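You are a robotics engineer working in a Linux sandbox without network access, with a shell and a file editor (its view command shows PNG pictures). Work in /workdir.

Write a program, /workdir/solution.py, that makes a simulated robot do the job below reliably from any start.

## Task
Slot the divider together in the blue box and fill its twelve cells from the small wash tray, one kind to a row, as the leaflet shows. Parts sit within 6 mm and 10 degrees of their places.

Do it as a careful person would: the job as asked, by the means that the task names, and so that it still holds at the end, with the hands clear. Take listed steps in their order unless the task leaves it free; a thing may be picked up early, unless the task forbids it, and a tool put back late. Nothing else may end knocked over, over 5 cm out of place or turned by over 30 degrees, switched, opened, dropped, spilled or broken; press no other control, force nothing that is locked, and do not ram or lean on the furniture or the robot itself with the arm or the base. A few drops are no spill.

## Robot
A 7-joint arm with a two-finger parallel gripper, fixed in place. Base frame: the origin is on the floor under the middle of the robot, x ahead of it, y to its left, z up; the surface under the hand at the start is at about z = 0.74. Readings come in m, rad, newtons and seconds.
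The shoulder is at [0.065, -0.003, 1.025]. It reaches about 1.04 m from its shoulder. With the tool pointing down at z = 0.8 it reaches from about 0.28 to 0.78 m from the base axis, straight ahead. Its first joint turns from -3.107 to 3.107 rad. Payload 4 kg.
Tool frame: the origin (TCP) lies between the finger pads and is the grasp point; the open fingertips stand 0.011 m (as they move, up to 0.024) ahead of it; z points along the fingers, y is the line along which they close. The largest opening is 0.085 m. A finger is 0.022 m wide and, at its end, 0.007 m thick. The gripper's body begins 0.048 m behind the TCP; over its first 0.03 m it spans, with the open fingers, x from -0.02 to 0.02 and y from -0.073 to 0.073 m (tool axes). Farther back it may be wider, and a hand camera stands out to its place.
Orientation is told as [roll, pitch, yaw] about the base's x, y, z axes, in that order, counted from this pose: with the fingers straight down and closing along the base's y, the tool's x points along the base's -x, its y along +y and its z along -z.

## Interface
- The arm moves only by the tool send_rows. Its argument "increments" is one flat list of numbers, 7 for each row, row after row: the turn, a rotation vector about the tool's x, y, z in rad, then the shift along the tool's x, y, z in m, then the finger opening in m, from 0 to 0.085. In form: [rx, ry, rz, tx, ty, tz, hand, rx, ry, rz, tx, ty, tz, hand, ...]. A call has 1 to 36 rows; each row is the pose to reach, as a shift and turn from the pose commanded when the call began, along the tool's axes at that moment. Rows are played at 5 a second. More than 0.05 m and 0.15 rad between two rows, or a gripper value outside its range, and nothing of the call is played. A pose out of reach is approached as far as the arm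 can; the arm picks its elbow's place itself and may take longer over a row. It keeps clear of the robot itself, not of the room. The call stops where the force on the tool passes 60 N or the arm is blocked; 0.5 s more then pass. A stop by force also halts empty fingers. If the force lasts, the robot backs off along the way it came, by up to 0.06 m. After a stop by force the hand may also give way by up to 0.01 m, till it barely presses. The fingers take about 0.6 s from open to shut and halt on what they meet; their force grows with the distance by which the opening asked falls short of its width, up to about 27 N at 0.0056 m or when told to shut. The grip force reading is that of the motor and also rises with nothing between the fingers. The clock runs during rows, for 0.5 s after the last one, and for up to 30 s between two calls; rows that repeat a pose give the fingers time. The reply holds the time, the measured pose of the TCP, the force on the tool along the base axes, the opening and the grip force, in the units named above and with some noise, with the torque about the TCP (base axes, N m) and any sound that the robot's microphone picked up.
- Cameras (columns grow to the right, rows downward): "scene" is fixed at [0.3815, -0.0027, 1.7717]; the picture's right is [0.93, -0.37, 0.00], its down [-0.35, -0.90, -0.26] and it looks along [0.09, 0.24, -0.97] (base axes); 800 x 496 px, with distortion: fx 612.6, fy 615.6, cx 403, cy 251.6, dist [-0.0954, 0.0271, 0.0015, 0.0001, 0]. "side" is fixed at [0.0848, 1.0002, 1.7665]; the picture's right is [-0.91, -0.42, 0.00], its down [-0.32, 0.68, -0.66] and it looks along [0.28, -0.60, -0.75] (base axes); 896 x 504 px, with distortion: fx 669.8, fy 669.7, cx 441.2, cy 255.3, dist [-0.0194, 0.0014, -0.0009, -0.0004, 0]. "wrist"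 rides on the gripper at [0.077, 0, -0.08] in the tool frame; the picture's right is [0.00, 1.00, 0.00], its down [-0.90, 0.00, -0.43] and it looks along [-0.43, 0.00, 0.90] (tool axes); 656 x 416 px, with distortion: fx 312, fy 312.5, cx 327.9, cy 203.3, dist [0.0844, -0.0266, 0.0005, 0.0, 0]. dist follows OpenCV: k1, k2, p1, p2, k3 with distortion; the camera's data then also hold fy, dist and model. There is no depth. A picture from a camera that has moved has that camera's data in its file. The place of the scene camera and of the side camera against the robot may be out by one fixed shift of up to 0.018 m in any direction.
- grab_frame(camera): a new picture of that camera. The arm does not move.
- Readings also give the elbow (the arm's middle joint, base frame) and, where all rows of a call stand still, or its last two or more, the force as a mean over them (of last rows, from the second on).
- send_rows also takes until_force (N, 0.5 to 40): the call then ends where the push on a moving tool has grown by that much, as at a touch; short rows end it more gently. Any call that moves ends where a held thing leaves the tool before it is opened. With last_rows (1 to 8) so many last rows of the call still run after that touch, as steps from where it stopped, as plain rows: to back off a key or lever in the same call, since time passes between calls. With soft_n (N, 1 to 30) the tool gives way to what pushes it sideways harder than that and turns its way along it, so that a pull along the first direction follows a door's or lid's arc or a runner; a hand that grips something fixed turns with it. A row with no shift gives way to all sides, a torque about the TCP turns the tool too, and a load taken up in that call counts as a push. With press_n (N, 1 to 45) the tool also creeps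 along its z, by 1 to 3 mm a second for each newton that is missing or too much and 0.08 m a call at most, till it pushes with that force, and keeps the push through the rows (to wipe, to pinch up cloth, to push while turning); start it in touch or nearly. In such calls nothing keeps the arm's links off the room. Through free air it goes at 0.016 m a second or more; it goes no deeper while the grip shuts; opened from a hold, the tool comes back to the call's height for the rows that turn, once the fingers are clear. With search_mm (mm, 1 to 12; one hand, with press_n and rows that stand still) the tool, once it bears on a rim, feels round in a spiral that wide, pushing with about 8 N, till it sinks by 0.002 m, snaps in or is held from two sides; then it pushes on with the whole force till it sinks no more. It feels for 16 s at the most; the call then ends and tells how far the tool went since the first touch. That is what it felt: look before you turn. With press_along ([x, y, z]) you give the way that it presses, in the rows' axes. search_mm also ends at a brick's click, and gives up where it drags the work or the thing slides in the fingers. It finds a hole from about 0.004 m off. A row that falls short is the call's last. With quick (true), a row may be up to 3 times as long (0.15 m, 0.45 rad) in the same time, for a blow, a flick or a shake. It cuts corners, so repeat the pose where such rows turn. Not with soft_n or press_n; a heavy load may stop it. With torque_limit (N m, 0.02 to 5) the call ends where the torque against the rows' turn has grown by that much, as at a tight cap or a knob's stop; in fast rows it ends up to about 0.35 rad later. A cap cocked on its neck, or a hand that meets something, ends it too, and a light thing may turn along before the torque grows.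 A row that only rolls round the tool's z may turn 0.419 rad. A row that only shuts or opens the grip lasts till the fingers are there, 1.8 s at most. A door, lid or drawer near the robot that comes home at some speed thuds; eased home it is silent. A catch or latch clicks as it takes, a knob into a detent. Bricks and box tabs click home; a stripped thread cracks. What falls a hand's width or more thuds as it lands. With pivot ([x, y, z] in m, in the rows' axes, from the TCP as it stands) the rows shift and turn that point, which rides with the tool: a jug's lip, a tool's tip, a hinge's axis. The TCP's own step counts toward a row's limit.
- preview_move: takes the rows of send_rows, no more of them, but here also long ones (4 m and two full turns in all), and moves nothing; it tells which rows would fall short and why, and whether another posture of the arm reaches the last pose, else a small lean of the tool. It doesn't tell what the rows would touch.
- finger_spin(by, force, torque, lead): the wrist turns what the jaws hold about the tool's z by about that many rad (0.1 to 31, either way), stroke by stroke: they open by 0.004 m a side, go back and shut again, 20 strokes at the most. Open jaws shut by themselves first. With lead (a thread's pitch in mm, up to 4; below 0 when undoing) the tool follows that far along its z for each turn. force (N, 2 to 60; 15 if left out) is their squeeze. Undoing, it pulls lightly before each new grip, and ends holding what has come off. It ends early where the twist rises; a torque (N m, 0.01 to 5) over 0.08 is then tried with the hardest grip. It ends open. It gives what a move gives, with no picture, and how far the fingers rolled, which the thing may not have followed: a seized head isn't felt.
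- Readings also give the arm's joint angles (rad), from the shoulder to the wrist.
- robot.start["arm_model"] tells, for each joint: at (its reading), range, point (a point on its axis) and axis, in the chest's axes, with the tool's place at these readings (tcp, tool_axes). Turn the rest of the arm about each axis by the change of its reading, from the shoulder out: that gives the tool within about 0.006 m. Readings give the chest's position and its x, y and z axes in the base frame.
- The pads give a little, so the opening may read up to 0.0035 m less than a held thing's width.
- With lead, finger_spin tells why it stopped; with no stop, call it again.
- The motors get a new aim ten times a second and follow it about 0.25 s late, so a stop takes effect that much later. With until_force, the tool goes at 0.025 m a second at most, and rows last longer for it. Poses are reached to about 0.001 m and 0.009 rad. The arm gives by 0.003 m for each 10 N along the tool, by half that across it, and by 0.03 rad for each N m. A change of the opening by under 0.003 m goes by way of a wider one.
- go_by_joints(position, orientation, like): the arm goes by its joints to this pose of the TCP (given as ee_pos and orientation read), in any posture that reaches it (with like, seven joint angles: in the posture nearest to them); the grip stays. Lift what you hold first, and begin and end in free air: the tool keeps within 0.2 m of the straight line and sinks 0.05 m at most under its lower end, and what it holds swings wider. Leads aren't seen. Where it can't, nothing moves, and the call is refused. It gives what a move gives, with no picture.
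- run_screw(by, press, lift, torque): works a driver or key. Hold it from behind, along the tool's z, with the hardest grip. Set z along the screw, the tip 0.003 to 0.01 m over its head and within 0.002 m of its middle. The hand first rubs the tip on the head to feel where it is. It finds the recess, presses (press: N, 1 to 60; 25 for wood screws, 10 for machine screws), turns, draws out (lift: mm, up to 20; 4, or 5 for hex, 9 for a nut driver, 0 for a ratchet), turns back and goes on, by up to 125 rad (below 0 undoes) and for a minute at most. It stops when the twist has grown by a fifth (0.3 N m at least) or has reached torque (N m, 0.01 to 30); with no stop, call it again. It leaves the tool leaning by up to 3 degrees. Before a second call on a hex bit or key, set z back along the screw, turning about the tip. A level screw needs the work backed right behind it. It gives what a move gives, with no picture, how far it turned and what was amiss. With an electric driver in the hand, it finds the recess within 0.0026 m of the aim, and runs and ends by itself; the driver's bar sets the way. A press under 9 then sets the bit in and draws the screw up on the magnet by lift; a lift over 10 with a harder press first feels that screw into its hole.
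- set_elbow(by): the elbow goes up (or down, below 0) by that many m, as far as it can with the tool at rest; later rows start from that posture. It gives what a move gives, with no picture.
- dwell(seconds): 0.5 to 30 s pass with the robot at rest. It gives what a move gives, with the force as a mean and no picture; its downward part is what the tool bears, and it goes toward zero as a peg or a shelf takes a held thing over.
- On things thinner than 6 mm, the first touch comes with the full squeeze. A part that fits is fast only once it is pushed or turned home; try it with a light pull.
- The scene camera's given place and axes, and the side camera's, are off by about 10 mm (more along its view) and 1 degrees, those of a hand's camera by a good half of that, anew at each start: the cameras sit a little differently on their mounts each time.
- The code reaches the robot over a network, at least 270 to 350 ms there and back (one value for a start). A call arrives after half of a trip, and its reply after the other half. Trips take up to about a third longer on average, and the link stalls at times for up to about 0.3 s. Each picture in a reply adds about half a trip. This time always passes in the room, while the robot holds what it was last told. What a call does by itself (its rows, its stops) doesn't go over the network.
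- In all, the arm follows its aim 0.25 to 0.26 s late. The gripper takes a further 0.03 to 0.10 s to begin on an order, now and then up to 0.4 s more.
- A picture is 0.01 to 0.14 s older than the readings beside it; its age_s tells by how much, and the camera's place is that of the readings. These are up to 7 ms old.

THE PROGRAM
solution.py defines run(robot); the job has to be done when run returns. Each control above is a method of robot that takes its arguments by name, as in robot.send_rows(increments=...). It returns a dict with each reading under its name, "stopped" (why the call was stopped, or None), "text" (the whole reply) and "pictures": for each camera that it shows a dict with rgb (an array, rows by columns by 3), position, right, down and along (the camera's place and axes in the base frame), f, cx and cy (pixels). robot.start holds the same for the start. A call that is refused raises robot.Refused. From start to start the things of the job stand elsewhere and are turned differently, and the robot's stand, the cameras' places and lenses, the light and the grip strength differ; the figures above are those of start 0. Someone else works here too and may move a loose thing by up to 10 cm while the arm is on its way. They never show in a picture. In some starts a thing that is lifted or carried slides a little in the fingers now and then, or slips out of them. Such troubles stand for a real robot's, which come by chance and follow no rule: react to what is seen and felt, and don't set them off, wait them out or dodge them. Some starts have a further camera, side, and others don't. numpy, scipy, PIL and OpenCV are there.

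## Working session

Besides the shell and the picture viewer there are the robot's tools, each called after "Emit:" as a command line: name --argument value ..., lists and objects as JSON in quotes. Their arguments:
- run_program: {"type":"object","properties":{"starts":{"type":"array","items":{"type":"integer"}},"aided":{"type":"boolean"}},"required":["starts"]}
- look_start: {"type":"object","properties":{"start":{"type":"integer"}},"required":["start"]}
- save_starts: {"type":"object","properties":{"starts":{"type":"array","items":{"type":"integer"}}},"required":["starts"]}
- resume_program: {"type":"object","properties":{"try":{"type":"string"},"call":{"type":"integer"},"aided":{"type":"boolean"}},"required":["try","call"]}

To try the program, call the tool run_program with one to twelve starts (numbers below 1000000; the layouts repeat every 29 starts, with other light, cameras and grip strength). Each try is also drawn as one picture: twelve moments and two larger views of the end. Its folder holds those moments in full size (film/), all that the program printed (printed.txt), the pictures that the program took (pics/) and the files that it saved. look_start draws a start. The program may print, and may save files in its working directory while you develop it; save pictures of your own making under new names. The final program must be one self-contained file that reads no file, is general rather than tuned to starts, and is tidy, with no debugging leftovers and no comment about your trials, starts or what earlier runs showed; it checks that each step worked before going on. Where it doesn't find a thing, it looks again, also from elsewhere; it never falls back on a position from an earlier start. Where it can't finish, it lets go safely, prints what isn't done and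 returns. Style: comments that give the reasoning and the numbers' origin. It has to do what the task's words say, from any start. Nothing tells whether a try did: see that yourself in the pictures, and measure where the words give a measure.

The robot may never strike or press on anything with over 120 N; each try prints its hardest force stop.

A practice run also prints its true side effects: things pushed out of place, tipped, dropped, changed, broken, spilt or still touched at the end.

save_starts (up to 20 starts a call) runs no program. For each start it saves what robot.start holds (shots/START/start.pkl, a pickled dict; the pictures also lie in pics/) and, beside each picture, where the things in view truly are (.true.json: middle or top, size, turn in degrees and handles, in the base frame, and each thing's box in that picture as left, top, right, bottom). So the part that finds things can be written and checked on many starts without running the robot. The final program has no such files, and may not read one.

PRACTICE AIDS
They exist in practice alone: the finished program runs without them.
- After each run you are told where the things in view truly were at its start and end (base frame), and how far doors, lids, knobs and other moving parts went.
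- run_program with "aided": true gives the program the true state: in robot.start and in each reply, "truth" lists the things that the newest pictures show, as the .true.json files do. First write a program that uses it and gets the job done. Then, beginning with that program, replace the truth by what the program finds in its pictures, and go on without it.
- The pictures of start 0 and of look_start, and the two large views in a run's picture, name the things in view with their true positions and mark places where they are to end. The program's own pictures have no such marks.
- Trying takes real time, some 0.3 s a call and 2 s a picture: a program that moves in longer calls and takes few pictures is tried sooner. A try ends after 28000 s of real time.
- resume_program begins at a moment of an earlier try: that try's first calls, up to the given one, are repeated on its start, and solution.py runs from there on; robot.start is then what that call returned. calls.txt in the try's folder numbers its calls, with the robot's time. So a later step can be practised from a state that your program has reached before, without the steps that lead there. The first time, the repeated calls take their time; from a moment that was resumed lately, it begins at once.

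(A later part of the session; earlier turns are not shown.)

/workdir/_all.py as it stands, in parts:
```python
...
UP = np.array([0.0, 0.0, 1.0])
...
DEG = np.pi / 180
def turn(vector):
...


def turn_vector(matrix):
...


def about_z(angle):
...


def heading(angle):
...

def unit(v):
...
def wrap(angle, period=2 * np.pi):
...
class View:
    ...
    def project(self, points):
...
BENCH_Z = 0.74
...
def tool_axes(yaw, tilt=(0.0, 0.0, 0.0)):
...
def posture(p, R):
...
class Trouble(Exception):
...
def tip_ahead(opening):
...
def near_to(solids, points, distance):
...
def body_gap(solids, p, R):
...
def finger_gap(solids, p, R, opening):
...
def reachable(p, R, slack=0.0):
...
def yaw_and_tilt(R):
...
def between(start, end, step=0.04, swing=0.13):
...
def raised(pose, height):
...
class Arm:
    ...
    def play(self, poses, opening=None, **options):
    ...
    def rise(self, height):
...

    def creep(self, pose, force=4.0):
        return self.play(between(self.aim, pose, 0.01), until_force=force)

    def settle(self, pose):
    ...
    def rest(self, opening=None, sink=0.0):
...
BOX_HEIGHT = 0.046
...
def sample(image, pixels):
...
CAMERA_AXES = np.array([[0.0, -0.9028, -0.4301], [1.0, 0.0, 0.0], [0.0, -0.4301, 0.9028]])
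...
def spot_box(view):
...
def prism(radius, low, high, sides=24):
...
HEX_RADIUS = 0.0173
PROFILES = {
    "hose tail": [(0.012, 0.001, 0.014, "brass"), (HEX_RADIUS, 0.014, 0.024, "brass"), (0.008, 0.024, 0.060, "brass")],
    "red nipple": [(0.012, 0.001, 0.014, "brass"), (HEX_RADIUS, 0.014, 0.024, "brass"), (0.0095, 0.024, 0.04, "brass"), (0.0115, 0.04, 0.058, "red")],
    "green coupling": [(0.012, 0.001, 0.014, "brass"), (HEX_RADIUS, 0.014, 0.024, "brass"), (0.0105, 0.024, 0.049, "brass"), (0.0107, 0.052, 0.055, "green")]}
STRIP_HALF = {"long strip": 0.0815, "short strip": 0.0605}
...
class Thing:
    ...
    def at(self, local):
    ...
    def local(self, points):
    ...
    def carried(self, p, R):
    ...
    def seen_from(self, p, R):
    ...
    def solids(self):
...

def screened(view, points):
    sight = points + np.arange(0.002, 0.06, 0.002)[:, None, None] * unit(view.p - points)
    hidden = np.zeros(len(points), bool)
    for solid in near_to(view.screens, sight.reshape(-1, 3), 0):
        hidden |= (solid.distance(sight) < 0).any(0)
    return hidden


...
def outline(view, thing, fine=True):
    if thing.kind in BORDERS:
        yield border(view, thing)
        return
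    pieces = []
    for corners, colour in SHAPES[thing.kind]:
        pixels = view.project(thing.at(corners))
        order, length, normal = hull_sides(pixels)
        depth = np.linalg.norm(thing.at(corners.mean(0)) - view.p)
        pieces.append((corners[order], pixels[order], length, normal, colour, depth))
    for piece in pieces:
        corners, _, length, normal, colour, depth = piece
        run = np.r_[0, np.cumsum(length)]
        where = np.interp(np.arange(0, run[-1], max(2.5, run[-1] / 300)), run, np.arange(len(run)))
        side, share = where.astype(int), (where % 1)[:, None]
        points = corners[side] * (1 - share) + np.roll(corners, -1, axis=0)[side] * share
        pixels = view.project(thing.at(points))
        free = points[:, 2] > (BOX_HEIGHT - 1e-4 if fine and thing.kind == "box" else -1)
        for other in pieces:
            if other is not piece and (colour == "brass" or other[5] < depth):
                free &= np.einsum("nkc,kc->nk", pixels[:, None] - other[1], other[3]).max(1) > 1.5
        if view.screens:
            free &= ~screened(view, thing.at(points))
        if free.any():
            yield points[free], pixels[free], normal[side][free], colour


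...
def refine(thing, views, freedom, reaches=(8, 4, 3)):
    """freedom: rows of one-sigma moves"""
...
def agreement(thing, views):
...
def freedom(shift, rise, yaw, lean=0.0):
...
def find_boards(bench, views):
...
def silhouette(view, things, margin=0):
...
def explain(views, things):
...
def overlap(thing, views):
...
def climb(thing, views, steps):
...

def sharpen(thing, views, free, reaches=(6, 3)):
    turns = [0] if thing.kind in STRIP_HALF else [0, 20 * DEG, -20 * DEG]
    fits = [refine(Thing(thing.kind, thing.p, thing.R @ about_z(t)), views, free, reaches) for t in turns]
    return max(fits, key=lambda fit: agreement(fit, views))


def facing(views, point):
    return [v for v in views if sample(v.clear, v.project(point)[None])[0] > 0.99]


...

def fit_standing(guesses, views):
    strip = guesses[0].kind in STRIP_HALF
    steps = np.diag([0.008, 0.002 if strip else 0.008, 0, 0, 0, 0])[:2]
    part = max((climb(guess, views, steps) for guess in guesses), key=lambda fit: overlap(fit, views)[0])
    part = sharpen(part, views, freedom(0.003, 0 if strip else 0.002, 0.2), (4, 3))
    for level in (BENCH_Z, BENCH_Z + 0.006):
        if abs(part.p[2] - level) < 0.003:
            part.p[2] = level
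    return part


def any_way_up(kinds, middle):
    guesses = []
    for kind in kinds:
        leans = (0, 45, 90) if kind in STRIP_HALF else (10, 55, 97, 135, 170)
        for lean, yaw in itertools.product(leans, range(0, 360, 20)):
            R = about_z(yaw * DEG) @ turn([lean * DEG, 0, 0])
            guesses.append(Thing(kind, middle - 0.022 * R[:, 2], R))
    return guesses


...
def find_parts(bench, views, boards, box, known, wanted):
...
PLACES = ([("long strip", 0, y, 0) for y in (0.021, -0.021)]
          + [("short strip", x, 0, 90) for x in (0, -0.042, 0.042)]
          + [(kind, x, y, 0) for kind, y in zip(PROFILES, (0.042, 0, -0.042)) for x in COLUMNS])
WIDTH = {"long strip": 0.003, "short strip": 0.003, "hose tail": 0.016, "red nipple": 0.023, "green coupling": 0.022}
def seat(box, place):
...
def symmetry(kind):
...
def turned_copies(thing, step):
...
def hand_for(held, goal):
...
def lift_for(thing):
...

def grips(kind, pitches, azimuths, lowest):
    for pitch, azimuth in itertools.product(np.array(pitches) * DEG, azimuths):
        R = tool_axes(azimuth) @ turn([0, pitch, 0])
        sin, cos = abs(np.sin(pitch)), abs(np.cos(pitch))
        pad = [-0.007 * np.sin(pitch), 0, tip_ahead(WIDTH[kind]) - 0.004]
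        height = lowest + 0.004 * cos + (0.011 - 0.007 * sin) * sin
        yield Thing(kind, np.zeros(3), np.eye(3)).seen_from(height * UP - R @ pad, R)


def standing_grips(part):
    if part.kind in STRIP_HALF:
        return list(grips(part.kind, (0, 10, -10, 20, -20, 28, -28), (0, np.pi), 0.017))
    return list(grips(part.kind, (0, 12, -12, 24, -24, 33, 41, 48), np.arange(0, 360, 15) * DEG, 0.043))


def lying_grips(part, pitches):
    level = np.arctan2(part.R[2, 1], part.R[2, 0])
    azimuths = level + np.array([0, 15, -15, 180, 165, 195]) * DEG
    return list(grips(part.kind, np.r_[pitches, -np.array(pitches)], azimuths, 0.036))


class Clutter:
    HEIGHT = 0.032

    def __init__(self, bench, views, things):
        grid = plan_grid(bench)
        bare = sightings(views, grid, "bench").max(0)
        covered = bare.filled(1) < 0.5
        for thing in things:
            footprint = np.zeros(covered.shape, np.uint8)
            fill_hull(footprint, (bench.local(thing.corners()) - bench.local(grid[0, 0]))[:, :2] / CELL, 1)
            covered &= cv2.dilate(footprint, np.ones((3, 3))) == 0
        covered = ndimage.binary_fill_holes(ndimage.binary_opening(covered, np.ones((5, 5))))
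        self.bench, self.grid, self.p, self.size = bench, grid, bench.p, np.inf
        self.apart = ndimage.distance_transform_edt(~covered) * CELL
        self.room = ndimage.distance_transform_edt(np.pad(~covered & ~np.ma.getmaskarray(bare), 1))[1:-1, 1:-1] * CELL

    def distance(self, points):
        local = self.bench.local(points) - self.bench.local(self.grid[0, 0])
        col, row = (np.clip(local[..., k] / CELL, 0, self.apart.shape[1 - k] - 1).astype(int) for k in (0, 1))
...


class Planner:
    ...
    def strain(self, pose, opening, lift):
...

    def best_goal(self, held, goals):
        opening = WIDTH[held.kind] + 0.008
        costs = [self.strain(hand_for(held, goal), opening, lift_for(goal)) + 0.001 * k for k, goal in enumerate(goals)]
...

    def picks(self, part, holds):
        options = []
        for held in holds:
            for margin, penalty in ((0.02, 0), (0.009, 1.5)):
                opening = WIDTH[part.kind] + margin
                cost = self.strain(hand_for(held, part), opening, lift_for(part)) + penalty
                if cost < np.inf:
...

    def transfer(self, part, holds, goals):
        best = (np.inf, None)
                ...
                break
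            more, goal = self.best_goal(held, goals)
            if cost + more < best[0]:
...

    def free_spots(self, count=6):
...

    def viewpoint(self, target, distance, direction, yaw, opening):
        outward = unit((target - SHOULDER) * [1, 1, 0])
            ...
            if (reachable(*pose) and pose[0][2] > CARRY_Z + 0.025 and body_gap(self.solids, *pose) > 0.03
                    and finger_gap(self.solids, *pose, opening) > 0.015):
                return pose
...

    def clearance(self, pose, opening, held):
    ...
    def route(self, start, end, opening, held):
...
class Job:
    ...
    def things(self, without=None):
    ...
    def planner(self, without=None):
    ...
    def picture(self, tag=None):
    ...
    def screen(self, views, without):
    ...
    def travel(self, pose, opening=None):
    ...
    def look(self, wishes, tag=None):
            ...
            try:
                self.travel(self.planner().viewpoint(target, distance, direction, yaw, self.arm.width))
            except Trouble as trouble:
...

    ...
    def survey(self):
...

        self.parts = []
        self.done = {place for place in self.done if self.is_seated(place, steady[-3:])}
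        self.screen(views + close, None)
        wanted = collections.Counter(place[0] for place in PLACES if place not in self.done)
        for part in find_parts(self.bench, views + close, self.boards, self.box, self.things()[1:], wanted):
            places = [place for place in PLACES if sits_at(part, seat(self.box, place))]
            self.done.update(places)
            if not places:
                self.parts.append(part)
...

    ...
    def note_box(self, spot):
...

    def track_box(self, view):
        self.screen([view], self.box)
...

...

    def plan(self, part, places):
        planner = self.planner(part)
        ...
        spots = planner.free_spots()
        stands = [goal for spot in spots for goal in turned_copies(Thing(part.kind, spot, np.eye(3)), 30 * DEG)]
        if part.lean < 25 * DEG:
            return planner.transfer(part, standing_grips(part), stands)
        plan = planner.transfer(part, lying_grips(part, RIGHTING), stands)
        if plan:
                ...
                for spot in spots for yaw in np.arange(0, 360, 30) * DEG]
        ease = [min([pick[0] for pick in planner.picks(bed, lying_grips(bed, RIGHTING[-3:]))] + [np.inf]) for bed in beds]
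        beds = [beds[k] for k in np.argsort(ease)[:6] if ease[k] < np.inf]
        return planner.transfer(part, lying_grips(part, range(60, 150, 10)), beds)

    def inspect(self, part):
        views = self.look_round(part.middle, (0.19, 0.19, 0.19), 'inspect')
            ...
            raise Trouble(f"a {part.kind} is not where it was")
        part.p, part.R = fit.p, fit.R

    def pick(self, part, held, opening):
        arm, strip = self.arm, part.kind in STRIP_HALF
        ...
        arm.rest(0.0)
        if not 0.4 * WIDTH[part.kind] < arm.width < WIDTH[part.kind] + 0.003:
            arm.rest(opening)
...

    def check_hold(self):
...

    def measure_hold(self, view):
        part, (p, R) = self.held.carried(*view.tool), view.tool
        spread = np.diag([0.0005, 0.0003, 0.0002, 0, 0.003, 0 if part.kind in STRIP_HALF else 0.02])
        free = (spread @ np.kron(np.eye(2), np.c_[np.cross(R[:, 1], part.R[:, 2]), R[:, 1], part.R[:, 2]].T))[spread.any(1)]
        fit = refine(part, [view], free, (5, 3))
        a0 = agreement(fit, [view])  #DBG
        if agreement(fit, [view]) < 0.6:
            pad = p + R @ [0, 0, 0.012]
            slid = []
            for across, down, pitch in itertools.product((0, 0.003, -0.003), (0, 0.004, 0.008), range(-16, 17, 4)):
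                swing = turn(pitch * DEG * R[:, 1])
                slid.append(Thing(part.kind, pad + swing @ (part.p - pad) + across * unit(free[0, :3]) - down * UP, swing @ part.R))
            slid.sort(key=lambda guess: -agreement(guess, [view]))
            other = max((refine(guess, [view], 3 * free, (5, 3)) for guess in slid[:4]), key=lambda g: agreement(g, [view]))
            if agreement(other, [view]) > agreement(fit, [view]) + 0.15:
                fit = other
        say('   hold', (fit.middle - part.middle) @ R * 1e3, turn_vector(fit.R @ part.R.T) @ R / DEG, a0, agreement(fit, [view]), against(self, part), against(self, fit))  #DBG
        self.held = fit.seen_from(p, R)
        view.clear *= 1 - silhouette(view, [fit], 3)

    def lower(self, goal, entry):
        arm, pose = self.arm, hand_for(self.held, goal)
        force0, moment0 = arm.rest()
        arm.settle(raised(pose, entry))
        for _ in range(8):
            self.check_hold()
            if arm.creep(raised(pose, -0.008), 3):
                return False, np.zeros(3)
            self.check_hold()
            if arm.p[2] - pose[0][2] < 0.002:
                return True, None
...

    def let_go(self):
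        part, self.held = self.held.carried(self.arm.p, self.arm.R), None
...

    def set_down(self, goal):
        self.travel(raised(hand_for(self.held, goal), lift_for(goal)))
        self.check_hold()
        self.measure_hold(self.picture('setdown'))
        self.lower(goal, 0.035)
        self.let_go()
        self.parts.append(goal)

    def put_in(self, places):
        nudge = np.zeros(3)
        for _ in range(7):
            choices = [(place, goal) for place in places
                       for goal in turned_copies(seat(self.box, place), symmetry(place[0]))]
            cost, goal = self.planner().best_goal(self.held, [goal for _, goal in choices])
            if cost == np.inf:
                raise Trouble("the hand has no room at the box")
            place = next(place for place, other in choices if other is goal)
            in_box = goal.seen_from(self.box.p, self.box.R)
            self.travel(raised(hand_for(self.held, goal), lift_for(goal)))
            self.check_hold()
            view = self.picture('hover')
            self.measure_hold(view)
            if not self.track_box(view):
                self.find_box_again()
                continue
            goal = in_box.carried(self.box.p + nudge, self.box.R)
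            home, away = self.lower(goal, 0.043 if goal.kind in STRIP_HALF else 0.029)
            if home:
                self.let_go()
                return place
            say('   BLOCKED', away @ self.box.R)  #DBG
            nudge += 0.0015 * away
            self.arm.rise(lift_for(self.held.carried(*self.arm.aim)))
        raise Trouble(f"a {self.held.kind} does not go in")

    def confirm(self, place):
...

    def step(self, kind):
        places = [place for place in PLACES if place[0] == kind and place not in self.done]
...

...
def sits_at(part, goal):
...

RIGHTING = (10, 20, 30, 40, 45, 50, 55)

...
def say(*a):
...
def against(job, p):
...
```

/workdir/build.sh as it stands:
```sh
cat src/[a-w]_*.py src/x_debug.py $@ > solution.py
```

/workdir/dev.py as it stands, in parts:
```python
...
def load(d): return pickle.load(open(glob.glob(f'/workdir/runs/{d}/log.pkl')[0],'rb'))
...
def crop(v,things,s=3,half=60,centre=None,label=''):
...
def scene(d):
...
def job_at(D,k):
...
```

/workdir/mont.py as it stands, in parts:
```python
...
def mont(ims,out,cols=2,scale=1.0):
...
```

```bash
cd /workdir && python - <<'E'
def sub(f,a,b,new):
    s=open(f).read(); i=s.index(a); j=s.index(b,i) if b else len(s); open(f,'w').write(s[:i]+new+s[j:])
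def rep(f,a,b):
    s=open(f).read(); assert a in s,(f,a); open(f,'w').write(s.replace(a,b))
open('ed.py','w').write('''def sub(f,a,b,new):
    s=open(f).read(); i=s.index(a); j=s.index(b,i) if b else len(s); open(f,'w').write(s[:i]+new+s[j:])
def rep(f,a,b):
    s=open(f).read(); assert a in s,(f,a); open(f,'w').write(s.replace(a,b))
A,B,C,D,E,F,G,H=['/workdir/src/'+n+'.py' for n in 'a_geom b_arm c_move d_edges e_things f_find g_plan h_job'.split()]
''')
from ed import *
sub(F,"def sharpen","def facing",'''def hex_contrast(part, view, spins):
    corners = np.array([prism(HEX_RADIUS, 0.014, 0.024, 6) @ about_z(-spin) for spin in spins])
    along = corners[:, [1, 2, 3, 4, 5, 0, 7, 8, 9, 10, 11, 6]] - corners
    points = np.hstack([corners + share * along for share in np.linspace(0.1, 0.9, 6)])
    along = np.tile(along, (1, 6, 1))
    sight = part.local(view.p) - points
    seen = (np.sum(np.cross(along, UP) * sight, 2) > 0) | (sight[..., 2] * (points[..., 2] - 0.019) > 0)
    others = view.screens + [solid for solid in part.solids() if solid.half[0] < HEX_RADIUS]
    pixels = view.project(part.at(points))
    seen &= sample(view.clear, pixels) > 0.99
    if seen.sum(1).min() < 4:
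        return np.zeros(len(spins))
    seen[seen] = ~screened(view, part.at(points[seen]), others)
    across = 0.7 * unit(view.project(part.at(points + 0.05 * along)) - pixels)[..., ::-1] * [1, -1]
    image = cv2.GaussianBlur(view.rgb.astype(np.float32), (0, 0), 0.6)
    scores = []
    for shift in itertools.product(np.arange(-2, 2.1, 0.5), repeat=2):
        step = np.linalg.norm(sample(image, pixels + shift + across) - sample(image, pixels + shift - across), axis=2)
        scores.append(np.sum(np.sqrt(step) * seen, 1) / np.maximum(seen.sum(1), 4))
    return np.max(scores, 0) * seen.mean()


def turn_to_hex(part, views, span=30):
    spins = np.linspace(-span, span, 31) * DEG
    scores = ndimage.gaussian_filter1d(sum(hex_contrast(part, view, spins) for view in views), 0.8)
    return Thing(part.kind, part.p, part.R @ about_z(spins[np.argmax(scores - 1e-6 * abs(spins))]))


def sharpen(part, views, free, reaches=(6, 3)):
    part = refine(part, views, free, reaches)
    if part.kind in STRIP_HALF:
        return part
    return turn_to_hex(refine(turn_to_hex(part, views), views, free, (3,)), views, 10)


''')
rep(E,"def screened(view, points):","def screened(view, points, solids):")
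rep(E,"near_to(view.screens, sight","near_to(solids, sight")
rep(E,"screened(view, thing.at(points))","screened(view, thing.at(points), view.screens)")
sub(F,"def fit_standing","def any_way_up",'''def fit_standing(guesses, views):
    if guesses[0].kind in STRIP_HALF:
        steps = np.diag([0.008, 0.002, 0, 0, 0, 0])[:2]
        fits = [refine(climb(guess, views, steps), views, freedom(0.003, 0, 0.2), (5, 3)) for guess in guesses]
        return max(fits, key=lambda fit: agreement(fit, views) + 0.06 * (fit.kind == "long strip"))
    steps = np.diag([0.008, 0.008, 0, 0, 0, 0])[:2]
    part = max((climb(guess, views, steps) for guess in guesses), key=lambda fit: overlap(fit, views)[0])
    part = sharpen(part, views, freedom(0.003, 0.002, 0.1), (4, 3))
    for level in (BENCH_Z, BENCH_Z + 0.006):
        if abs(part.p[2] - level) < 0.003:
            part.p[2] = level
    return part


''')
sub(G,"def grips","class Clutter",'''def standing_grips(part):
    strip = part.kind in STRIP_HALF
    pitches = (0, 10, -10, 20, -20, 28, -28) if strip else (0, 12, -12, 24, -24, 33, 41, 48)
    holds = []
    for pitch, azimuth in np.array(list(itertools.product(pitches, range(0, 360, 180 if strip else 15)))) * DEG:
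        R = tool_axes(azimuth) @ turn([0, pitch, 0])
        sin, cos = abs(np.sin(pitch)), np.cos(pitch)
        pad = [-0.007 * np.sin(pitch), 0, tip_ahead(WIDTH[part.kind]) - 0.004]
        height = (0.017 if strip else 0.043) + 0.004 * cos + (0.011 - 0.007 * sin) * sin
        holds.append(Thing(part.kind, np.zeros(3), np.eye(3)).seen_from(height * UP - R @ pad, R))
    return holds


def lying_grips(part, pitches, station=0.046):
    upper_side = np.arctan2(part.R[2, 1], part.R[2, 0])
    depth = np.clip(part.at(station * UP)[2] - BENCH_Z - 0.0025, 0.005, 0.008)
    holds = []
    for pitch, roll, side in itertools.product(np.array(pitches) * DEG, np.array([0, 20, -20]) * DEG, (1, -1)):
        outward = heading(upper_side + roll)
        z, y = -np.cos(pitch) * UP - np.sin(pitch) * outward, side * np.cross(UP, outward)
        tip = ((station - 0.011 * np.sin(pitch) * np.clip(3 * np.cos(pitch), -1, 1)) * UP
               + (0.011 * abs(np.cos(pitch)) - depth) * outward)
        holds.append(Thing(part.kind, np.zeros(3), np.eye(3))
                     .seen_from(tip - tip_ahead(WIDTH[part.kind]) * z, np.c_[np.cross(y, z), y, z]))
    return holds


''')
rep(G,"def viewpoint(self, target, distance, direction, yaw, opening):","def viewpoint(self, target, distance, direction, yaw, opening, held=None):")
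rep(G,"""and finger_gap(self.solids, *pose, opening) > 0.015):""","""and self.clearance(pose, opening, held) > 0.015):""")
rep(C,'''    def creep(self, pose, force=4.0):
        return self.play(between(self.aim, pose, 0.01), until_force=force)''','''    def creep(self, pose, force=4.0, step=0.005):
        return self.play(between(self.aim, pose, step), until_force=force)''')
rep(H,"yaw, self.arm.width))","yaw, self.arm.width, self.held))")
sub(H,"    def track_box","    def plan(",'''    def look_at(self, target, distance, R, tag=None):
        down, along = (R @ CAMERA_AXES).T[1:]
        return self.look([(target + 0.24 * distance * down, distance, along, yaw_and_tilt(R)[0])], tag)

    def track_box(self, R):
        for _ in range(3):
            for view in self.look_at(self.box.at(BOX_HEIGHT * UP), 0.23, R, 'hover' if self.held else 'done'):
                if self.held:
                    self.check_hold()
                    self.measure_hold(view)
                self.screen([view], self.box)
                box = refine(self.box, [view], freedom(0.003, 0, 0.02), (7, 4, 3))
                say('   box', self.box.local(box.p) * 1e3, wrap(box.yaw - self.box.yaw) / DEG, agreement(box, [view]), against(self, box))  #DBG
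                if agreement(box, [view]) > 0.75:
                    self.box = box
                    return view
            self.find_box_again()
        raise Trouble("the box cannot be made out")

    def find_box_again(self):
        for swing in (-90, -130, -50):
            R = tool_axes(self.bench.yaw + swing * DEG, [0, 0.25, 0])
            for view in self.look_at(self.box.middle, 0.42, R, 'refind'):
                spot = spot_box(view)
                if spot is not None:
                    self.note_box(spot)
                    self.box = refine(self.box, [view], freedom(0.005, 0, 0.05), (12, 6, 3))
                    return
        raise Trouble("the box is not where it was")

    def seen_at(self, place, views):
        goal = seat(self.box, place)
        self.screen(views, place)
        if goal.kind in STRIP_HALF:
            part = refine(goal, views, freedom(0.0005, 0, 0.005), (3,))
        else:
            part = sharpen(goal, views, freedom(0.002, 0, 0.02), (6, 4, 3))
        say('   seated?', place, goal.local(part.p) * 1e3, wrap(part.yaw - goal.yaw) / DEG, agreement(part, views), against(self, part))  #DBG
        return part if agreement(part, views) > 0.45 else None

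''')
sub(H,"        self.parts = []\n        self.done = {","        self.screen(views + close",'''        self.parts = []
        filling = any(place[0] in PROFILES for place in self.done)
        for place in [place for place in self.done if (place[0] in PROFILES) == filling]:
            part = self.seen_at(place, steady[-3:])
            if not (part and sits_at(part, seat(self.box, place))):
                self.done.remove(place)
                self.parts += [part] if part else []
''')
rep(H,"""        for part in find_parts(""","""        wanted.subtract(part.kind for part in self.parts)
        for part in find_parts(""")
sub(H,"    def pick(","        part.p, part.R = fit.p, fit.R\n        pose",'''    def locate_strip(self, part, R):
        views = [view for swing in (-25, 25) for view in self.look_at(part.middle, 0.26, about_z(swing * DEG) @ R, 'strip')]
        if not views:
            raise Trouble(f"no view of a {part.kind}")
        self.screen(views, part)
        explain(views, self.things(part)[1:])
        return fit_standing([Thing(kind, part.p, part.R) for kind in STRIP_HALF], views), views

    def locate_fitting(self, part):
        views = [self.picture('above')]
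        self.screen(views, part)
        explain(views, self.things(part)[1:])
        fit = refine(part, views, freedom(0.003, 0, 0.01), (10, 5, 3))
        return (turn_to_hex(fit, views, 10) if part.lean < 5 * DEG else fit), views

    def pick(self, part, held, opening):
        arm, above = self.arm, raised(hand_for(held, part), lift_for(part))
        if part.kind in STRIP_HALF:
            fit, views = self.locate_strip(part, above[1])
            self.travel(above, opening)
        else:
            self.travel(above, opening)
            fit, views = self.locate_fitting(part)
        say('   above', part.local(fit.p) * 1e3, wrap(fit.yaw - part.yaw) / DEG, agreement(fit, views), overlap(fit, views)[1], against(self, fit))  #DBG
        if fit.kind != part.kind or agreement(fit, views) < 0.5 or overlap(fit, views)[1] < 0.15:
            raise Trouble(f"a {part.kind} is not where it was")
''')
sub(H,"    def measure_hold","    def let_go",'''    def measure_hold(self, view):
        part, (p, R) = self.held.carried(*view.tool), view.tool
        slide = 0.001 * part.R[:, 0] if part.kind in STRIP_HALF else 0.002 * UP
        fit = refine(part, [view], np.c_[[slide, 0.0003 * R[:, 1]], np.zeros((2, 3))], (7, 3))
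        if part.kind in PROFILES:
            fit = turn_to_hex(fit, [view], 15)
        say('   hold', (fit.middle - part.middle) @ R * 1e3, turn_vector(fit.R @ part.R.T) @ R / DEG, agreement(fit, [view]), against(self, part), against(self, fit))  #DBG
        self.held = fit.seen_from(p, R)
        view.clear *= 1 - silhouette(view, [fit], 3)

    def lower(self, goal, entry):
        arm, pose = self.arm, hand_for(self.held, goal)
        self.travel(raised(pose, lift_for(goal)))
        force0, moment0 = arm.rest()
        arm.settle(raised(pose, entry))
        for _ in range(5):
            self.check_hold()
            if arm.creep(raised(pose, -0.007), 3, 0.002):
                return False, np.zeros(3)
            self.check_hold()
            if arm.p[2] - pose[0][2] < 0.002:
                return True, None
            force, moment = arm.rest(sink=0.0015)
            say('   lean', (arm.p - pose[0]) @ goal.R * 1e3, (force - force0) @ goal.R, (moment - moment0) @ goal.R)  #DBG
            if (force - force0)[2] > 1.5:
                break
        lever = np.cross(UP, moment - moment0 - np.cross(self.held.carried(arm.p, arm.R).middle - arm.p, force - force0))
        return arm.p[2] - pose[0][2] < 0.012, -unit(lever + 1e-9)

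''')
sub(H,"    def set_down","    def step",'''    def set_down(self, goal):
        self.lower(goal, 0.02)
        self.let_go()
        self.parts.append(goal)

    def put_in(self, places):
        nudge = np.zeros(3)
        for _ in range(5):
            choices = [(place, goal) for place in places
                       for goal in turned_copies(seat(self.box, place), symmetry(place[0]))]
            cost, goal = self.planner().best_goal(self.held, [goal for _, goal in choices])
            if cost == np.inf:
                raise Trouble("the hand has no room at the box")
            place = next(place for place, other in choices if other is goal)
            before = self.box
            self.track_box(hand_for(self.held, goal)[1])
            if np.abs(self.box.corners() - before.corners()).max() > 0.008:
                continue
            goal = goal.seen_from(before.p, before.R).carried(self.box.p + nudge, self.box.R)
            home, away = self.lower(goal, 0.044 if goal.kind in STRIP_HALF else 0.03)
            if home:
                self.let_go()
                return place
            say('   BLOCKED', away @ self.box.R)  #DBG
            nudge += 0.0015 * away
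            self.arm.rise(lift_for(self.held.carried(*self.arm.aim)))
        raise Trouble(f"a {self.held.kind} does not go in")

    def confirm(self, place):
        self.done.add(place)
        part = self.seen_at(place, [self.track_box(tool_axes(yaw_and_tilt(self.arm.R)[0]))])
        if not (part and sits_at(part, seat(self.box, place))):
            raise Trouble(f"a {place[0]} does not sit as it should")

''')
rep(H,"RIGHTING = (10, 20, 30, 40, 45, 50, 55)","RIGHTING = (10, 25, 38, 70, 46, 54, 62)")
E
cat > t14.py <<'E'
from dev import *
W={'long strip':2,'short strip':3,'hose tail':4,'red nipple':4,'green coupling':4}
def show(job,part):
  for rep in range(3):
    t0=time.time(); plan=job.plan(part,[p for p in PLACES if p[0]==part.kind and p not in job.done])
    if not plan: print('  NONE',time.time()-t0); return
    held,op,goal=plan; print('  pitch',np.arctan2(held.R[0,2],-held.R[2,2])/DEG,op,goal and (job.bench.local(goal.p),goal.lean/DEG),posture(*hand_for(held,part))[0],goal and posture(*hand_for(held,goal))[0],round(time.time()-t0,1))
    if not goal: return
    job.parts.remove(part)
    try: print('    route',len(job.planner().route(raised(hand_for(held,part),lift_for(part)),raised(hand_for(held,goal),lift_for(goal)),WIDTH[part.kind],held)))
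    except Trouble as t: print(t)
    job.parts.append(goal); part=goal
for d in ['008_start32','008_start37']:
    D,V,bench,boards,box=scene(d); 
    job=Job.__new__(Job); job.bench,job.boards,job.done=bench,find_boards(bench,V),set(); job.note_box([*box.p[:2],box.yaw]); t0=time.time()
    job.parts=find_parts(bench,V,job.boards,box,[],W); job.clutter=Clutter(bench,V,job.things())
    part=[p for p in job.parts if p.lean>.5][0]; print(d,len(job.parts),time.time()-t0,bench.local(part.middle),part.lean/DEG,part.R[:,2]@bench.R)
    job.parts=[p for p in job.parts if p is part or (p.kind=='green coupling'!=part.kind)]
    show(job,part)
D=load('012_start1'); k=[k for k,r in enumerate(D['log']) if r['tag']=='inspect'][-1]; job=job_at(D,k); part=job.parts[0]; print(job.bench.local(part.middle),part.lean/DEG,part.R[:,2]@bench.R); show(job,part)
E
python t14.py
```

```text
      try fit_standing hose tail [0.83 0.32 0.74] 0.0 [0.5 0.7]
      try fit_fallen red nipple [0.82 0.31 0.76] 95.808 [0.97 0.8 ]
      try fit_fallen red nipple [0.83 0.32 0.8 ] 166.765 [ 0.53 -0.76]
008_start32 17 8.39700174331665 [-0.17  0.38  0.02] 95.80835734176493 [ 0.05  0.99 -0.1 ]
  NONE 1.7621607780456543
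      try fit_standing hose tail [0.47 0.24 0.74] 0.0 [0.45 0.34]
      try fit_fallen green coupling [0.49 0.23 0.76] 113.264 [0.7  0.57]
      try fit_fallen green coupling [0.48 0.23 0.77] 125.194 [ 0.61 -0.9 ]
008_start37 17 9.466202974319458 [-0.37  0.11  0.02] 113.263647680788 [-0.91 -0.12 -0.39]
  pitch 70.0 0.041999999999999996 (array([-1.08,  0.07,  0.  ]), np.float64(0.0)) [1.05 0.9  0.   1.88 1.1  0.87 0.48] [ 2.17  1.46  0.    0.73  1.25  1.42 -2.18] 0.1
    route 31
  pitch 12.0 0.041999999999999996 None [ 1.7   1.08  0.    0.86 -0.1   1.01  0.44] None 0.1
[-0.18  0.22  0.03] 97.04613572171114 [-0.17  0.98 -0.12]
  pitch 119.99999999999999 0.041999999999999996 (array([-0.77,  0.06,  0.02]), np.float64(97.0)) [ 0.34  1.07  0.    1.   -0.34  0.76  0.83] [ 1.23  1.07  0.    1.08 -0.41  1.16  2.11] 2.6
    route 17
  pitch -62.0 0.041999999999999996 (array([-0.79,  0.05,  0.  ]), np.float64(0.0)) [ 1.73  1.06  0.    1.23  0.7   1.08 -2.14] [1.87 1.06 0.   1.75 1.62 1.04 0.37] 0.5
    route 42
  pitch -12.0 0.041999999999999996 None [1.47 1.03 0.   0.97 0.17 1.28 0.82] None 0.6
```

```bash
cd /workdir && cat > t19.py <<'E'
from dev import *
W={'long strip':2,'short strip':3,'hose tail':4,'red nipple':4,'green coupling':4}
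D,V,bench,boards,box=scene('008_start32'); 
job=Job.__new__(Job); job.bench,job.boards,job.done=bench,find_boards(bench,V),set(); job.note_box([*box.p[:2],box.yaw])
job.parts=find_parts(bench,V,job.boards,box,[],W); job.clutter=Clutter(bench,V,job.things())
part=[p for p in job.parts if p.lean>.5][0]; job.parts=[p for p in job.parts if p is part or (p.kind=='green coupling'!=part.kind)]
print([(bench.local(b.p),(b.yaw-bench.yaw)/DEG) for b in job.boards])
pl=job.planner(part); print([bench.local(s) for s in pl.free_spots()])
for h in lying_grips(part,range(90,170,10)):
    q=hand_for(h,part)
    if reachable(*q): print(round(np.arctan2(h.R[0,2],-h.R[2,2])/DEG),round(q[1][2,1],2),reachable(*raised(q,.08)),posture(*q)[0][[4,5,6]],round(posture(*q)[1],3),np.array([body_gap(pl.solids,*q),body_gap([pl.clutter],*q),finger_gap(pl.solids,*q,.032),finger_gap(pl.solids[:1],*q,.032)])*1e3)
mont([crop(v,[part],2,100) for v in V[-2:]]+[cv2.imread('runs/008_start32/film/'+sorted(__import__('os').listdir('runs/008_start32/film'))[0])[:400,400:800]],'v/a.png',3)
E
python t19.py
```

```text
      try fit_standing hose tail [0.83 0.32 0.74] 0.0 [0.5 0.7]
      try fit_fallen red nipple [0.82 0.31 0.76] 95.808 [0.97 0.8 ]
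      try fit_fallen red nipple [0.83 0.32 0.8 ] 166.765 [ 0.53 -0.76]
[(array([-0.43,  0.34,  0.  ]), np.float64(2.4795751753112616)), (array([-1.18,  0.35,  0.  ]), np.float64(-0.043693674370421036))]
[array([-0.41,  0.09,  0.  ]), array([-0.48,  0.24,  0.  ]), array([-0.36,  0.06,  0.  ]), array([-0.47,  0.06,  0.  ]), array([-0.6 ,  0.26,  0.  ]), array([-0.36,  0.13,  0.  ])]
120 0.34 True [0.25 0.81 0.24] 0.713 [-20.91   8.89 -19.78  -0.77]
130 -0.0 True [-0.37  0.68  0.64] 0.698 [ 2.62 22.45 -1.07  6.55]
130 0.34 True [0.23 0.38 0.25] 0.667 [-12.64   1.93 -15.35  -0.82]
140 -0.0 True [-0.89  0.39  1.18] 0.657 [12.39  3.62  3.33  6.48]
-140 0.0 True [-0.89  0.39 -1.97] 0.657 [7.63 0.   3.33 6.48]
140 -0.34 True [-0.96  0.73  0.98] 0.691 [22.97  0.   -0.89 -0.89]
-140 0.34 True [-0.96  0.73 -2.16] 0.691 [ 1.34  0.   -0.89 -0.89]
150 -0.0 True [-1.8   0.39  2.1 ] 0.625 [15.88  0.    5.29  6.39]
-150 0.0 True [-1.8   0.39 -1.04] 0.625 [-15.43   0.     5.29   6.39]
150 -0.34 True [-1.49  0.61  1.53] 0.654 [ 7.28  0.   -0.97 -0.97]
-150 0.34 True [-1.49  0.61 -1.61] 0.654 [-20.36   0.    -0.97  -0.97]
```

View /workdir/v/a.png

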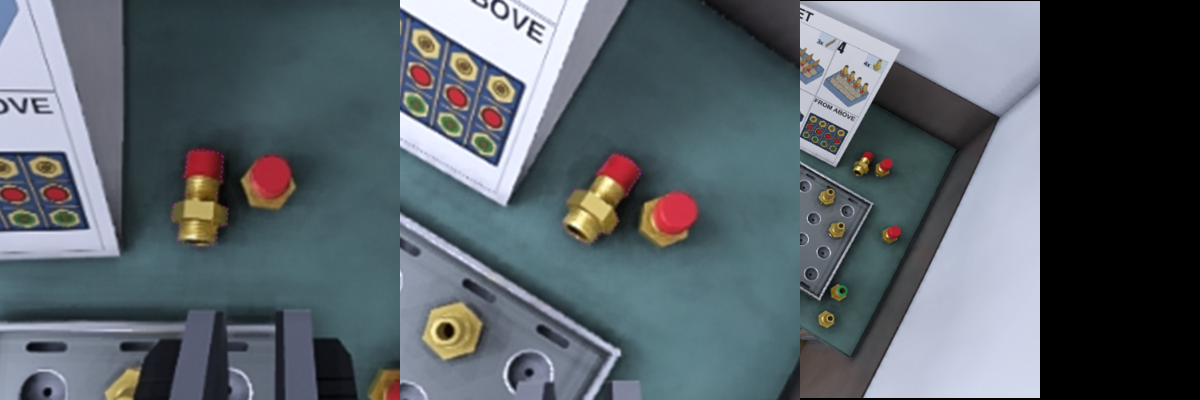

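```bash
cd /workdir && python - <<'E'
from ed import *
sub(G,"def lying_grips","class Clutter",'''def lying_grips(part, pitches, by_foot=False):
    upper_side = np.arctan2(part.R[2, 1], part.R[2, 0])
    holds = []
    for pitch, roll, side in itertools.product(np.array(pitches) * DEG, np.array([0, 18, -18]) * DEG, (1, -1)):
        sin, cos, outward = np.sin(pitch), np.cos(pitch), heading(upper_side + roll)
        z, y = -cos * UP - sin * outward, side * np.cross(UP, outward)
        if by_foot:
            tip = (0.012 - 0.011 * sin) * UP - 0.006 * sin * outward
        else:
            depth = np.clip(part.at(0.046 * UP)[2] - BENCH_Z - 0.0025 - 0.024 * abs(roll), 0.005, 0.009)
            tip = (0.046 - 0.011 * sin * np.clip(3 * cos, -1, 1)) * UP + (0.011 * abs(cos) - depth) * outward
        holds.append(Thing(part.kind, np.zeros(3), np.eye(3))
                     .seen_from(tip - tip_ahead(WIDTH[part.kind]) * z, np.c_[np.cross(y, z), y, z]))
    return holds


def grip_width(held):
    by_foot = held.kind in PROFILES and held.local(0.02 * UP)[2] < 0.014
    return 0.024 if by_foot else WIDTH[held.kind]


''')
rep(G,"opening = WIDTH[held.kind] + 0.008","opening = grip_width(held) + 0.008")
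rep(G,"opening = WIDTH[part.kind] + margin","opening = grip_width(held) + margin")
rep(H,"if not 0.4 * WIDTH[part.kind] < arm.width < WIDTH[part.kind] + 0.003:","if not 0.4 * WIDTH[part.kind] < arm.width < grip_width(held) + 0.003:")
rep(H,"return planner.transfer(part, lying_grips(part, range(60, 150, 10)), beds)","return planner.transfer(part, lying_grips(part, range(60, 150, 10)) + lying_grips(part, range(90, 150, 10), True), beds)")
E
python t14.py | grep -v try; sh build.sh
```

```text
008_start32 17 8.91543984413147 [-0.17  0.38  0.02] 95.80835734176493 [ 0.05  0.99 -0.1 ]
  NONE 1.9462199211120605
008_start37 17 10.136389255523682 [-0.37  0.11  0.02] 113.263647680788 [-0.91 -0.12 -0.39]
  pitch 70.0 0.041999999999999996 (array([-1.08,  0.07,  0.  ]), np.float64(0.0)) [1.05 0.9  0.   1.88 1.1  0.87 0.48] [ 2.17  1.46  0.    0.73  1.25  1.42 -2.18] 0.1
    route 31
  pitch 12.0 0.041999999999999996 None [ 1.7   1.08  0.    0.86 -0.1   1.01  0.44] None 0.1
[-0.18  0.22  0.03] 97.04613572171114 [-0.17  0.98 -0.12]
  pitch 110.0 0.044 (array([-0.77,  0.06,  0.02]), np.float64(97.0)) [ 0.34  1.05  0.    0.99 -0.16  0.93  0.7 ] [ 1.24  1.03  0.    1.08 -0.24  1.12  2.02] 2.6
    route 17
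  pitch -62.0 0.041999999999999996 (array([-0.79,  0.05,  0.  ]), np.float64(0.0)) [ 1.73  1.06  0.    1.23  0.7   1.08 -2.14] [1.87 1.06 0.   1.75 1.62 1.04 0.37] 0.5
    route 42
  pitch -12.0 0.041999999999999996 None [1.47 1.03 0.   0.97 0.17 1.28 0.82] None 0.7
```

```bash
cd /workdir && sed -i 's/for h in lying_grips(part,range(90,170,10)):/for h in lying_grips(part,range(90,170,5),True):/' t19.py && python t19.py | tail -n +6
```

```text
110 0.31 True [0.25 1.04 0.24] 0.716 [-7.04 25.42  4.14  4.14]
115 -0.0 False [-0.14  1.11  0.44] 0.723 [32.9  40.   10.01 10.01]
115 0.31 True [0.25 0.8  0.23] 0.69 [-3.71 19.79  3.4   3.4 ]
120 -0.0 True [-0.22  0.87  0.52] 0.698 [33.61 38.37  9.3   9.3 ]
120 0.31 True [0.24 0.6  0.23] 0.666 [ 0.64 15.1   2.72  2.72]
125 -0.0 True [-0.33  0.68  0.64] 0.674 [37.56 33.41  8.64  8.64]
125 -0.31 True [-0.58  1.03  0.66] 0.711 [40.   14.37  2.09  2.09]
125 0.31 True [0.22 0.42 0.25] 0.643 [12.26 10.65  2.09  2.09]
130 -0.0 True [-0.51  0.52  0.82] 0.652 [40.   23.95  8.05  8.05]
-130 0.0 False [-0.51  0.52 -2.32] 0.652 [32.15  0.15  8.05  8.05]
130 -0.31 True [-0.72  0.85  0.83] 0.688 [38.37  9.96  1.52  1.52]
-130 0.31 False [-0.72  0.85 -2.32] 0.688 [25.4   0.    1.52  1.52]
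135 -0.0 True [-0.8   0.4   1.12] 0.632 [40.   14.2   7.53  7.53]
-135 0.0 True [-0.8   0.4  -2.02] 0.632 [20.21  0.    7.53  7.53]
135 -0.31 True [-0.9   0.73  1.02] 0.666 [33.78  5.12  1.03  1.03]
-135 0.31 True [-0.9   0.73 -2.12] 0.666 [14.04  0.    1.03  1.03]
140 -0.0 True [-1.23  0.35  1.56] 0.614 [36.23  4.23  7.09  7.09]
-140 0.0 True [-1.23  0.35 -1.58] 0.614 [8.24 0.   7.09 7.09]
140 -0.31 True [-1.13  0.64  1.26] 0.646 [27.64  0.    0.6   0.6 ]
-140 0.31 True [-1.13  0.64 -1.88] 0.646 [2.65 0.   0.6  0.6 ]
145 -0.0 True [-1.69  0.37  2.03] 0.598 [26.11  0.    6.73  6.73]
-145 0.0 True [-1.69  0.37 -1.11] 0.598 [-3.65  0.    6.73  6.73]
145 -0.31 True [-1.4   0.6   1.54] 0.628 [18.02  0.    0.24  0.24]
-145 0.31 True [-1.4  0.6 -1.6] 0.628 [-8.67  0.    0.24  0.24]
150 -0.31 True [-1.68  0.61  1.81] 0.612 [ 8.33  0.   -0.03 -0.03]
-150 0.31 True [-1.68  0.61 -1.33] 0.612 [-19.85   0.    -0.03  -0.03]
155 -0.31 True [-1.92  0.67  2.05] 0.599 [-1.36  0.   -0.23 -0.23]
-155 0.31 True [-1.92  0.67 -1.09] 0.599 [-30.8    0.    -0.23  -0.23]
```

```bash
cd /workdir && cat >> t19.py <<'E'
flat = turn([97 * DEG, 0, 0]) @ about_z(np.pi / 2 - np.arctan2(part.R[2, 1], part.R[2, 0]))
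h=pl.picks(part,lying_grips(part,range(90,150,10),True))[0][1]
for spot in pl.free_spots():
    beds = [Thing(part.kind, spot + 0.016 * UP - 0.022 * (about_z(yaw) @ flat)[:, 2], about_z(yaw) @ flat) for yaw in np.arange(0, 360, 30) * DEG]
    print('E',np.array([min([pick[0] for pick in pl.picks(bed, lying_grips(bed, RIGHTING[-3:]))] + [np.inf]) for bed in beds]).round(0), np.array([pl.best_goal(h,[b])[0] for b in beds]).round(0))
E
python t19.py | grep ^E
```

```text
E [ 3. 10. inf inf inf  4. inf inf inf  5. inf  8.] [inf  3.  3.  3. inf inf  2.  3. inf inf inf inf]
E [ 8.  7. inf inf inf inf inf inf inf  8. inf inf] [inf  4.  3.  4. inf  3.  4.  3.  4. inf inf inf]
E [ 3. 12. 10. inf inf inf inf 10.  8.  7. inf  8.] [inf  3.  2. inf inf inf  2.  3. inf inf inf inf]
E [ 3.  3.  4. 10. inf inf inf inf 13. inf inf  7.] [inf inf  5.  5. inf inf  2.  3. inf inf inf inf]
E [inf  9. inf inf inf inf inf inf  4.  4.  8. 13.] [inf inf  2.  2.  2.  2. inf  5.  6. inf inf inf]
E [ 4.  4. inf inf inf inf  5.  9.  6.  3. inf  3.] [inf  4.  3.  2. inf  2.  2.  3. inf inf inf inf]
```

```bash
cd /workdir && python - <<'E'
from ed import *
sub(G,"    def best_goal","    def picks",'''    def best_goal(self, held, goals, extra=0):
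        opening = grip_width(held) + 0.008
        costs = np.add([self.strain(hand_for(held, goal), opening, lift_for(goal)) for goal in goals], extra)
        return (costs.min(), goals[costs.argmin()]) if goals else (np.inf, None)

''')
rep(G,"def transfer(self, part, holds, goals):","def transfer(self, part, holds, goals, extra=0):")
rep(G,"self.best_goal(held, goals)","self.best_goal(held, goals, extra)")
sub(H,"        ease = [min","    def inspect",'''        ease = [min([pick[0] for pick in planner.picks(bed, lying_grips(bed, (46, 54, 62)))] + [np.inf]) for bed in beds]
        holds = lying_grips(part, range(60, 150, 10)) + lying_grips(part, range(90, 150, 10), by_foot=True)
        return planner.transfer(part, holds, beds, ease)

''')
rep(H,"plan = planner.transfer(part, lying_grips(part, RIGHTING), stands)","plan = planner.transfer(part, lying_grips(part, (10, 25, 38, 46, 54, 62, 70)), stands, way)")
rep(H,"return planner.transfer(part, standing_grips(part), stands)","return planner.transfer(part, standing_grips(part), stands, way)")
rep(H,"30 * DEG)]\n","30 * DEG)]\n        way = [3 * np.linalg.norm(goal.p - self.box.p) for goal in stands]\n")
rep(H,"RIGHTING = (10, 25, 38, 70, 46, 54, 62)\n\n\n","")
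E
python t14.py | grep -v try; sh build.sh
```

```text
008_start32 17 8.873135089874268 [-0.17  0.38  0.02] 95.80835734176493 [ 0.05  0.99 -0.1 ]
  pitch 119.99999999999999 0.044 (array([-0.34,  0.11,  0.02]), np.float64(97.0)) [ 0.32  1.25  0.    0.65 -0.22  0.87  0.52] [ 0.26  0.81  0.    1.7  -0.69  0.64  1.87] 2.0
    route 8
  pitch 62.0 0.043 (array([-0.6 ,  0.26,  0.  ]), np.float64(0.0)) [0.79 1.23 0.   0.82 0.41 1.56 0.67] [ 0.5   1.23  0.    1.19 -1.24  1.2   2.35] 0.1
    route 17
  pitch 12.0 0.043 None [ 0.96  0.94  0.    1.17  0.05  0.82 -0.21] None 0.2
008_start37 17 9.45340085029602 [-0.37  0.11  0.02] 113.263647680788 [-0.91 -0.12 -0.39]
  pitch 70.0 0.041999999999999996 (array([-1.08,  0.07,  0.  ]), np.float64(0.0)) [1.05 0.9  0.   1.88 1.1  0.87 0.48] [ 2.17  1.46  0.    0.73  1.25  1.42 -2.18] 0.1
    route 31
  pitch 12.0 0.041999999999999996 None [ 1.7   1.08  0.    0.86 -0.1   1.01  0.44] None 0.1
[-0.18  0.22  0.03] 97.04613572171114 [-0.17  0.98 -0.12]
  pitch 110.0 0.044 (array([-0.77,  0.06,  0.02]), np.float64(97.0)) [ 0.34  1.05  0.    0.99 -0.16  0.93  0.7 ] [ 1.24  1.03  0.    1.08 -0.24  1.12  2.02] 4.8
    route 17
  pitch -62.0 0.041999999999999996 (array([-0.79,  0.05,  0.  ]), np.float64(0.0)) [ 1.73  1.06  0.    1.23  0.7   1.08 -2.14] [1.87 1.06 0.   1.75 1.62 1.04 0.37] 0.6
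    route 42
  pitch -12.0 0.041999999999999996 None [1.47 1.03 0.   0.97 0.17 1.28 0.82] None 0.6
```

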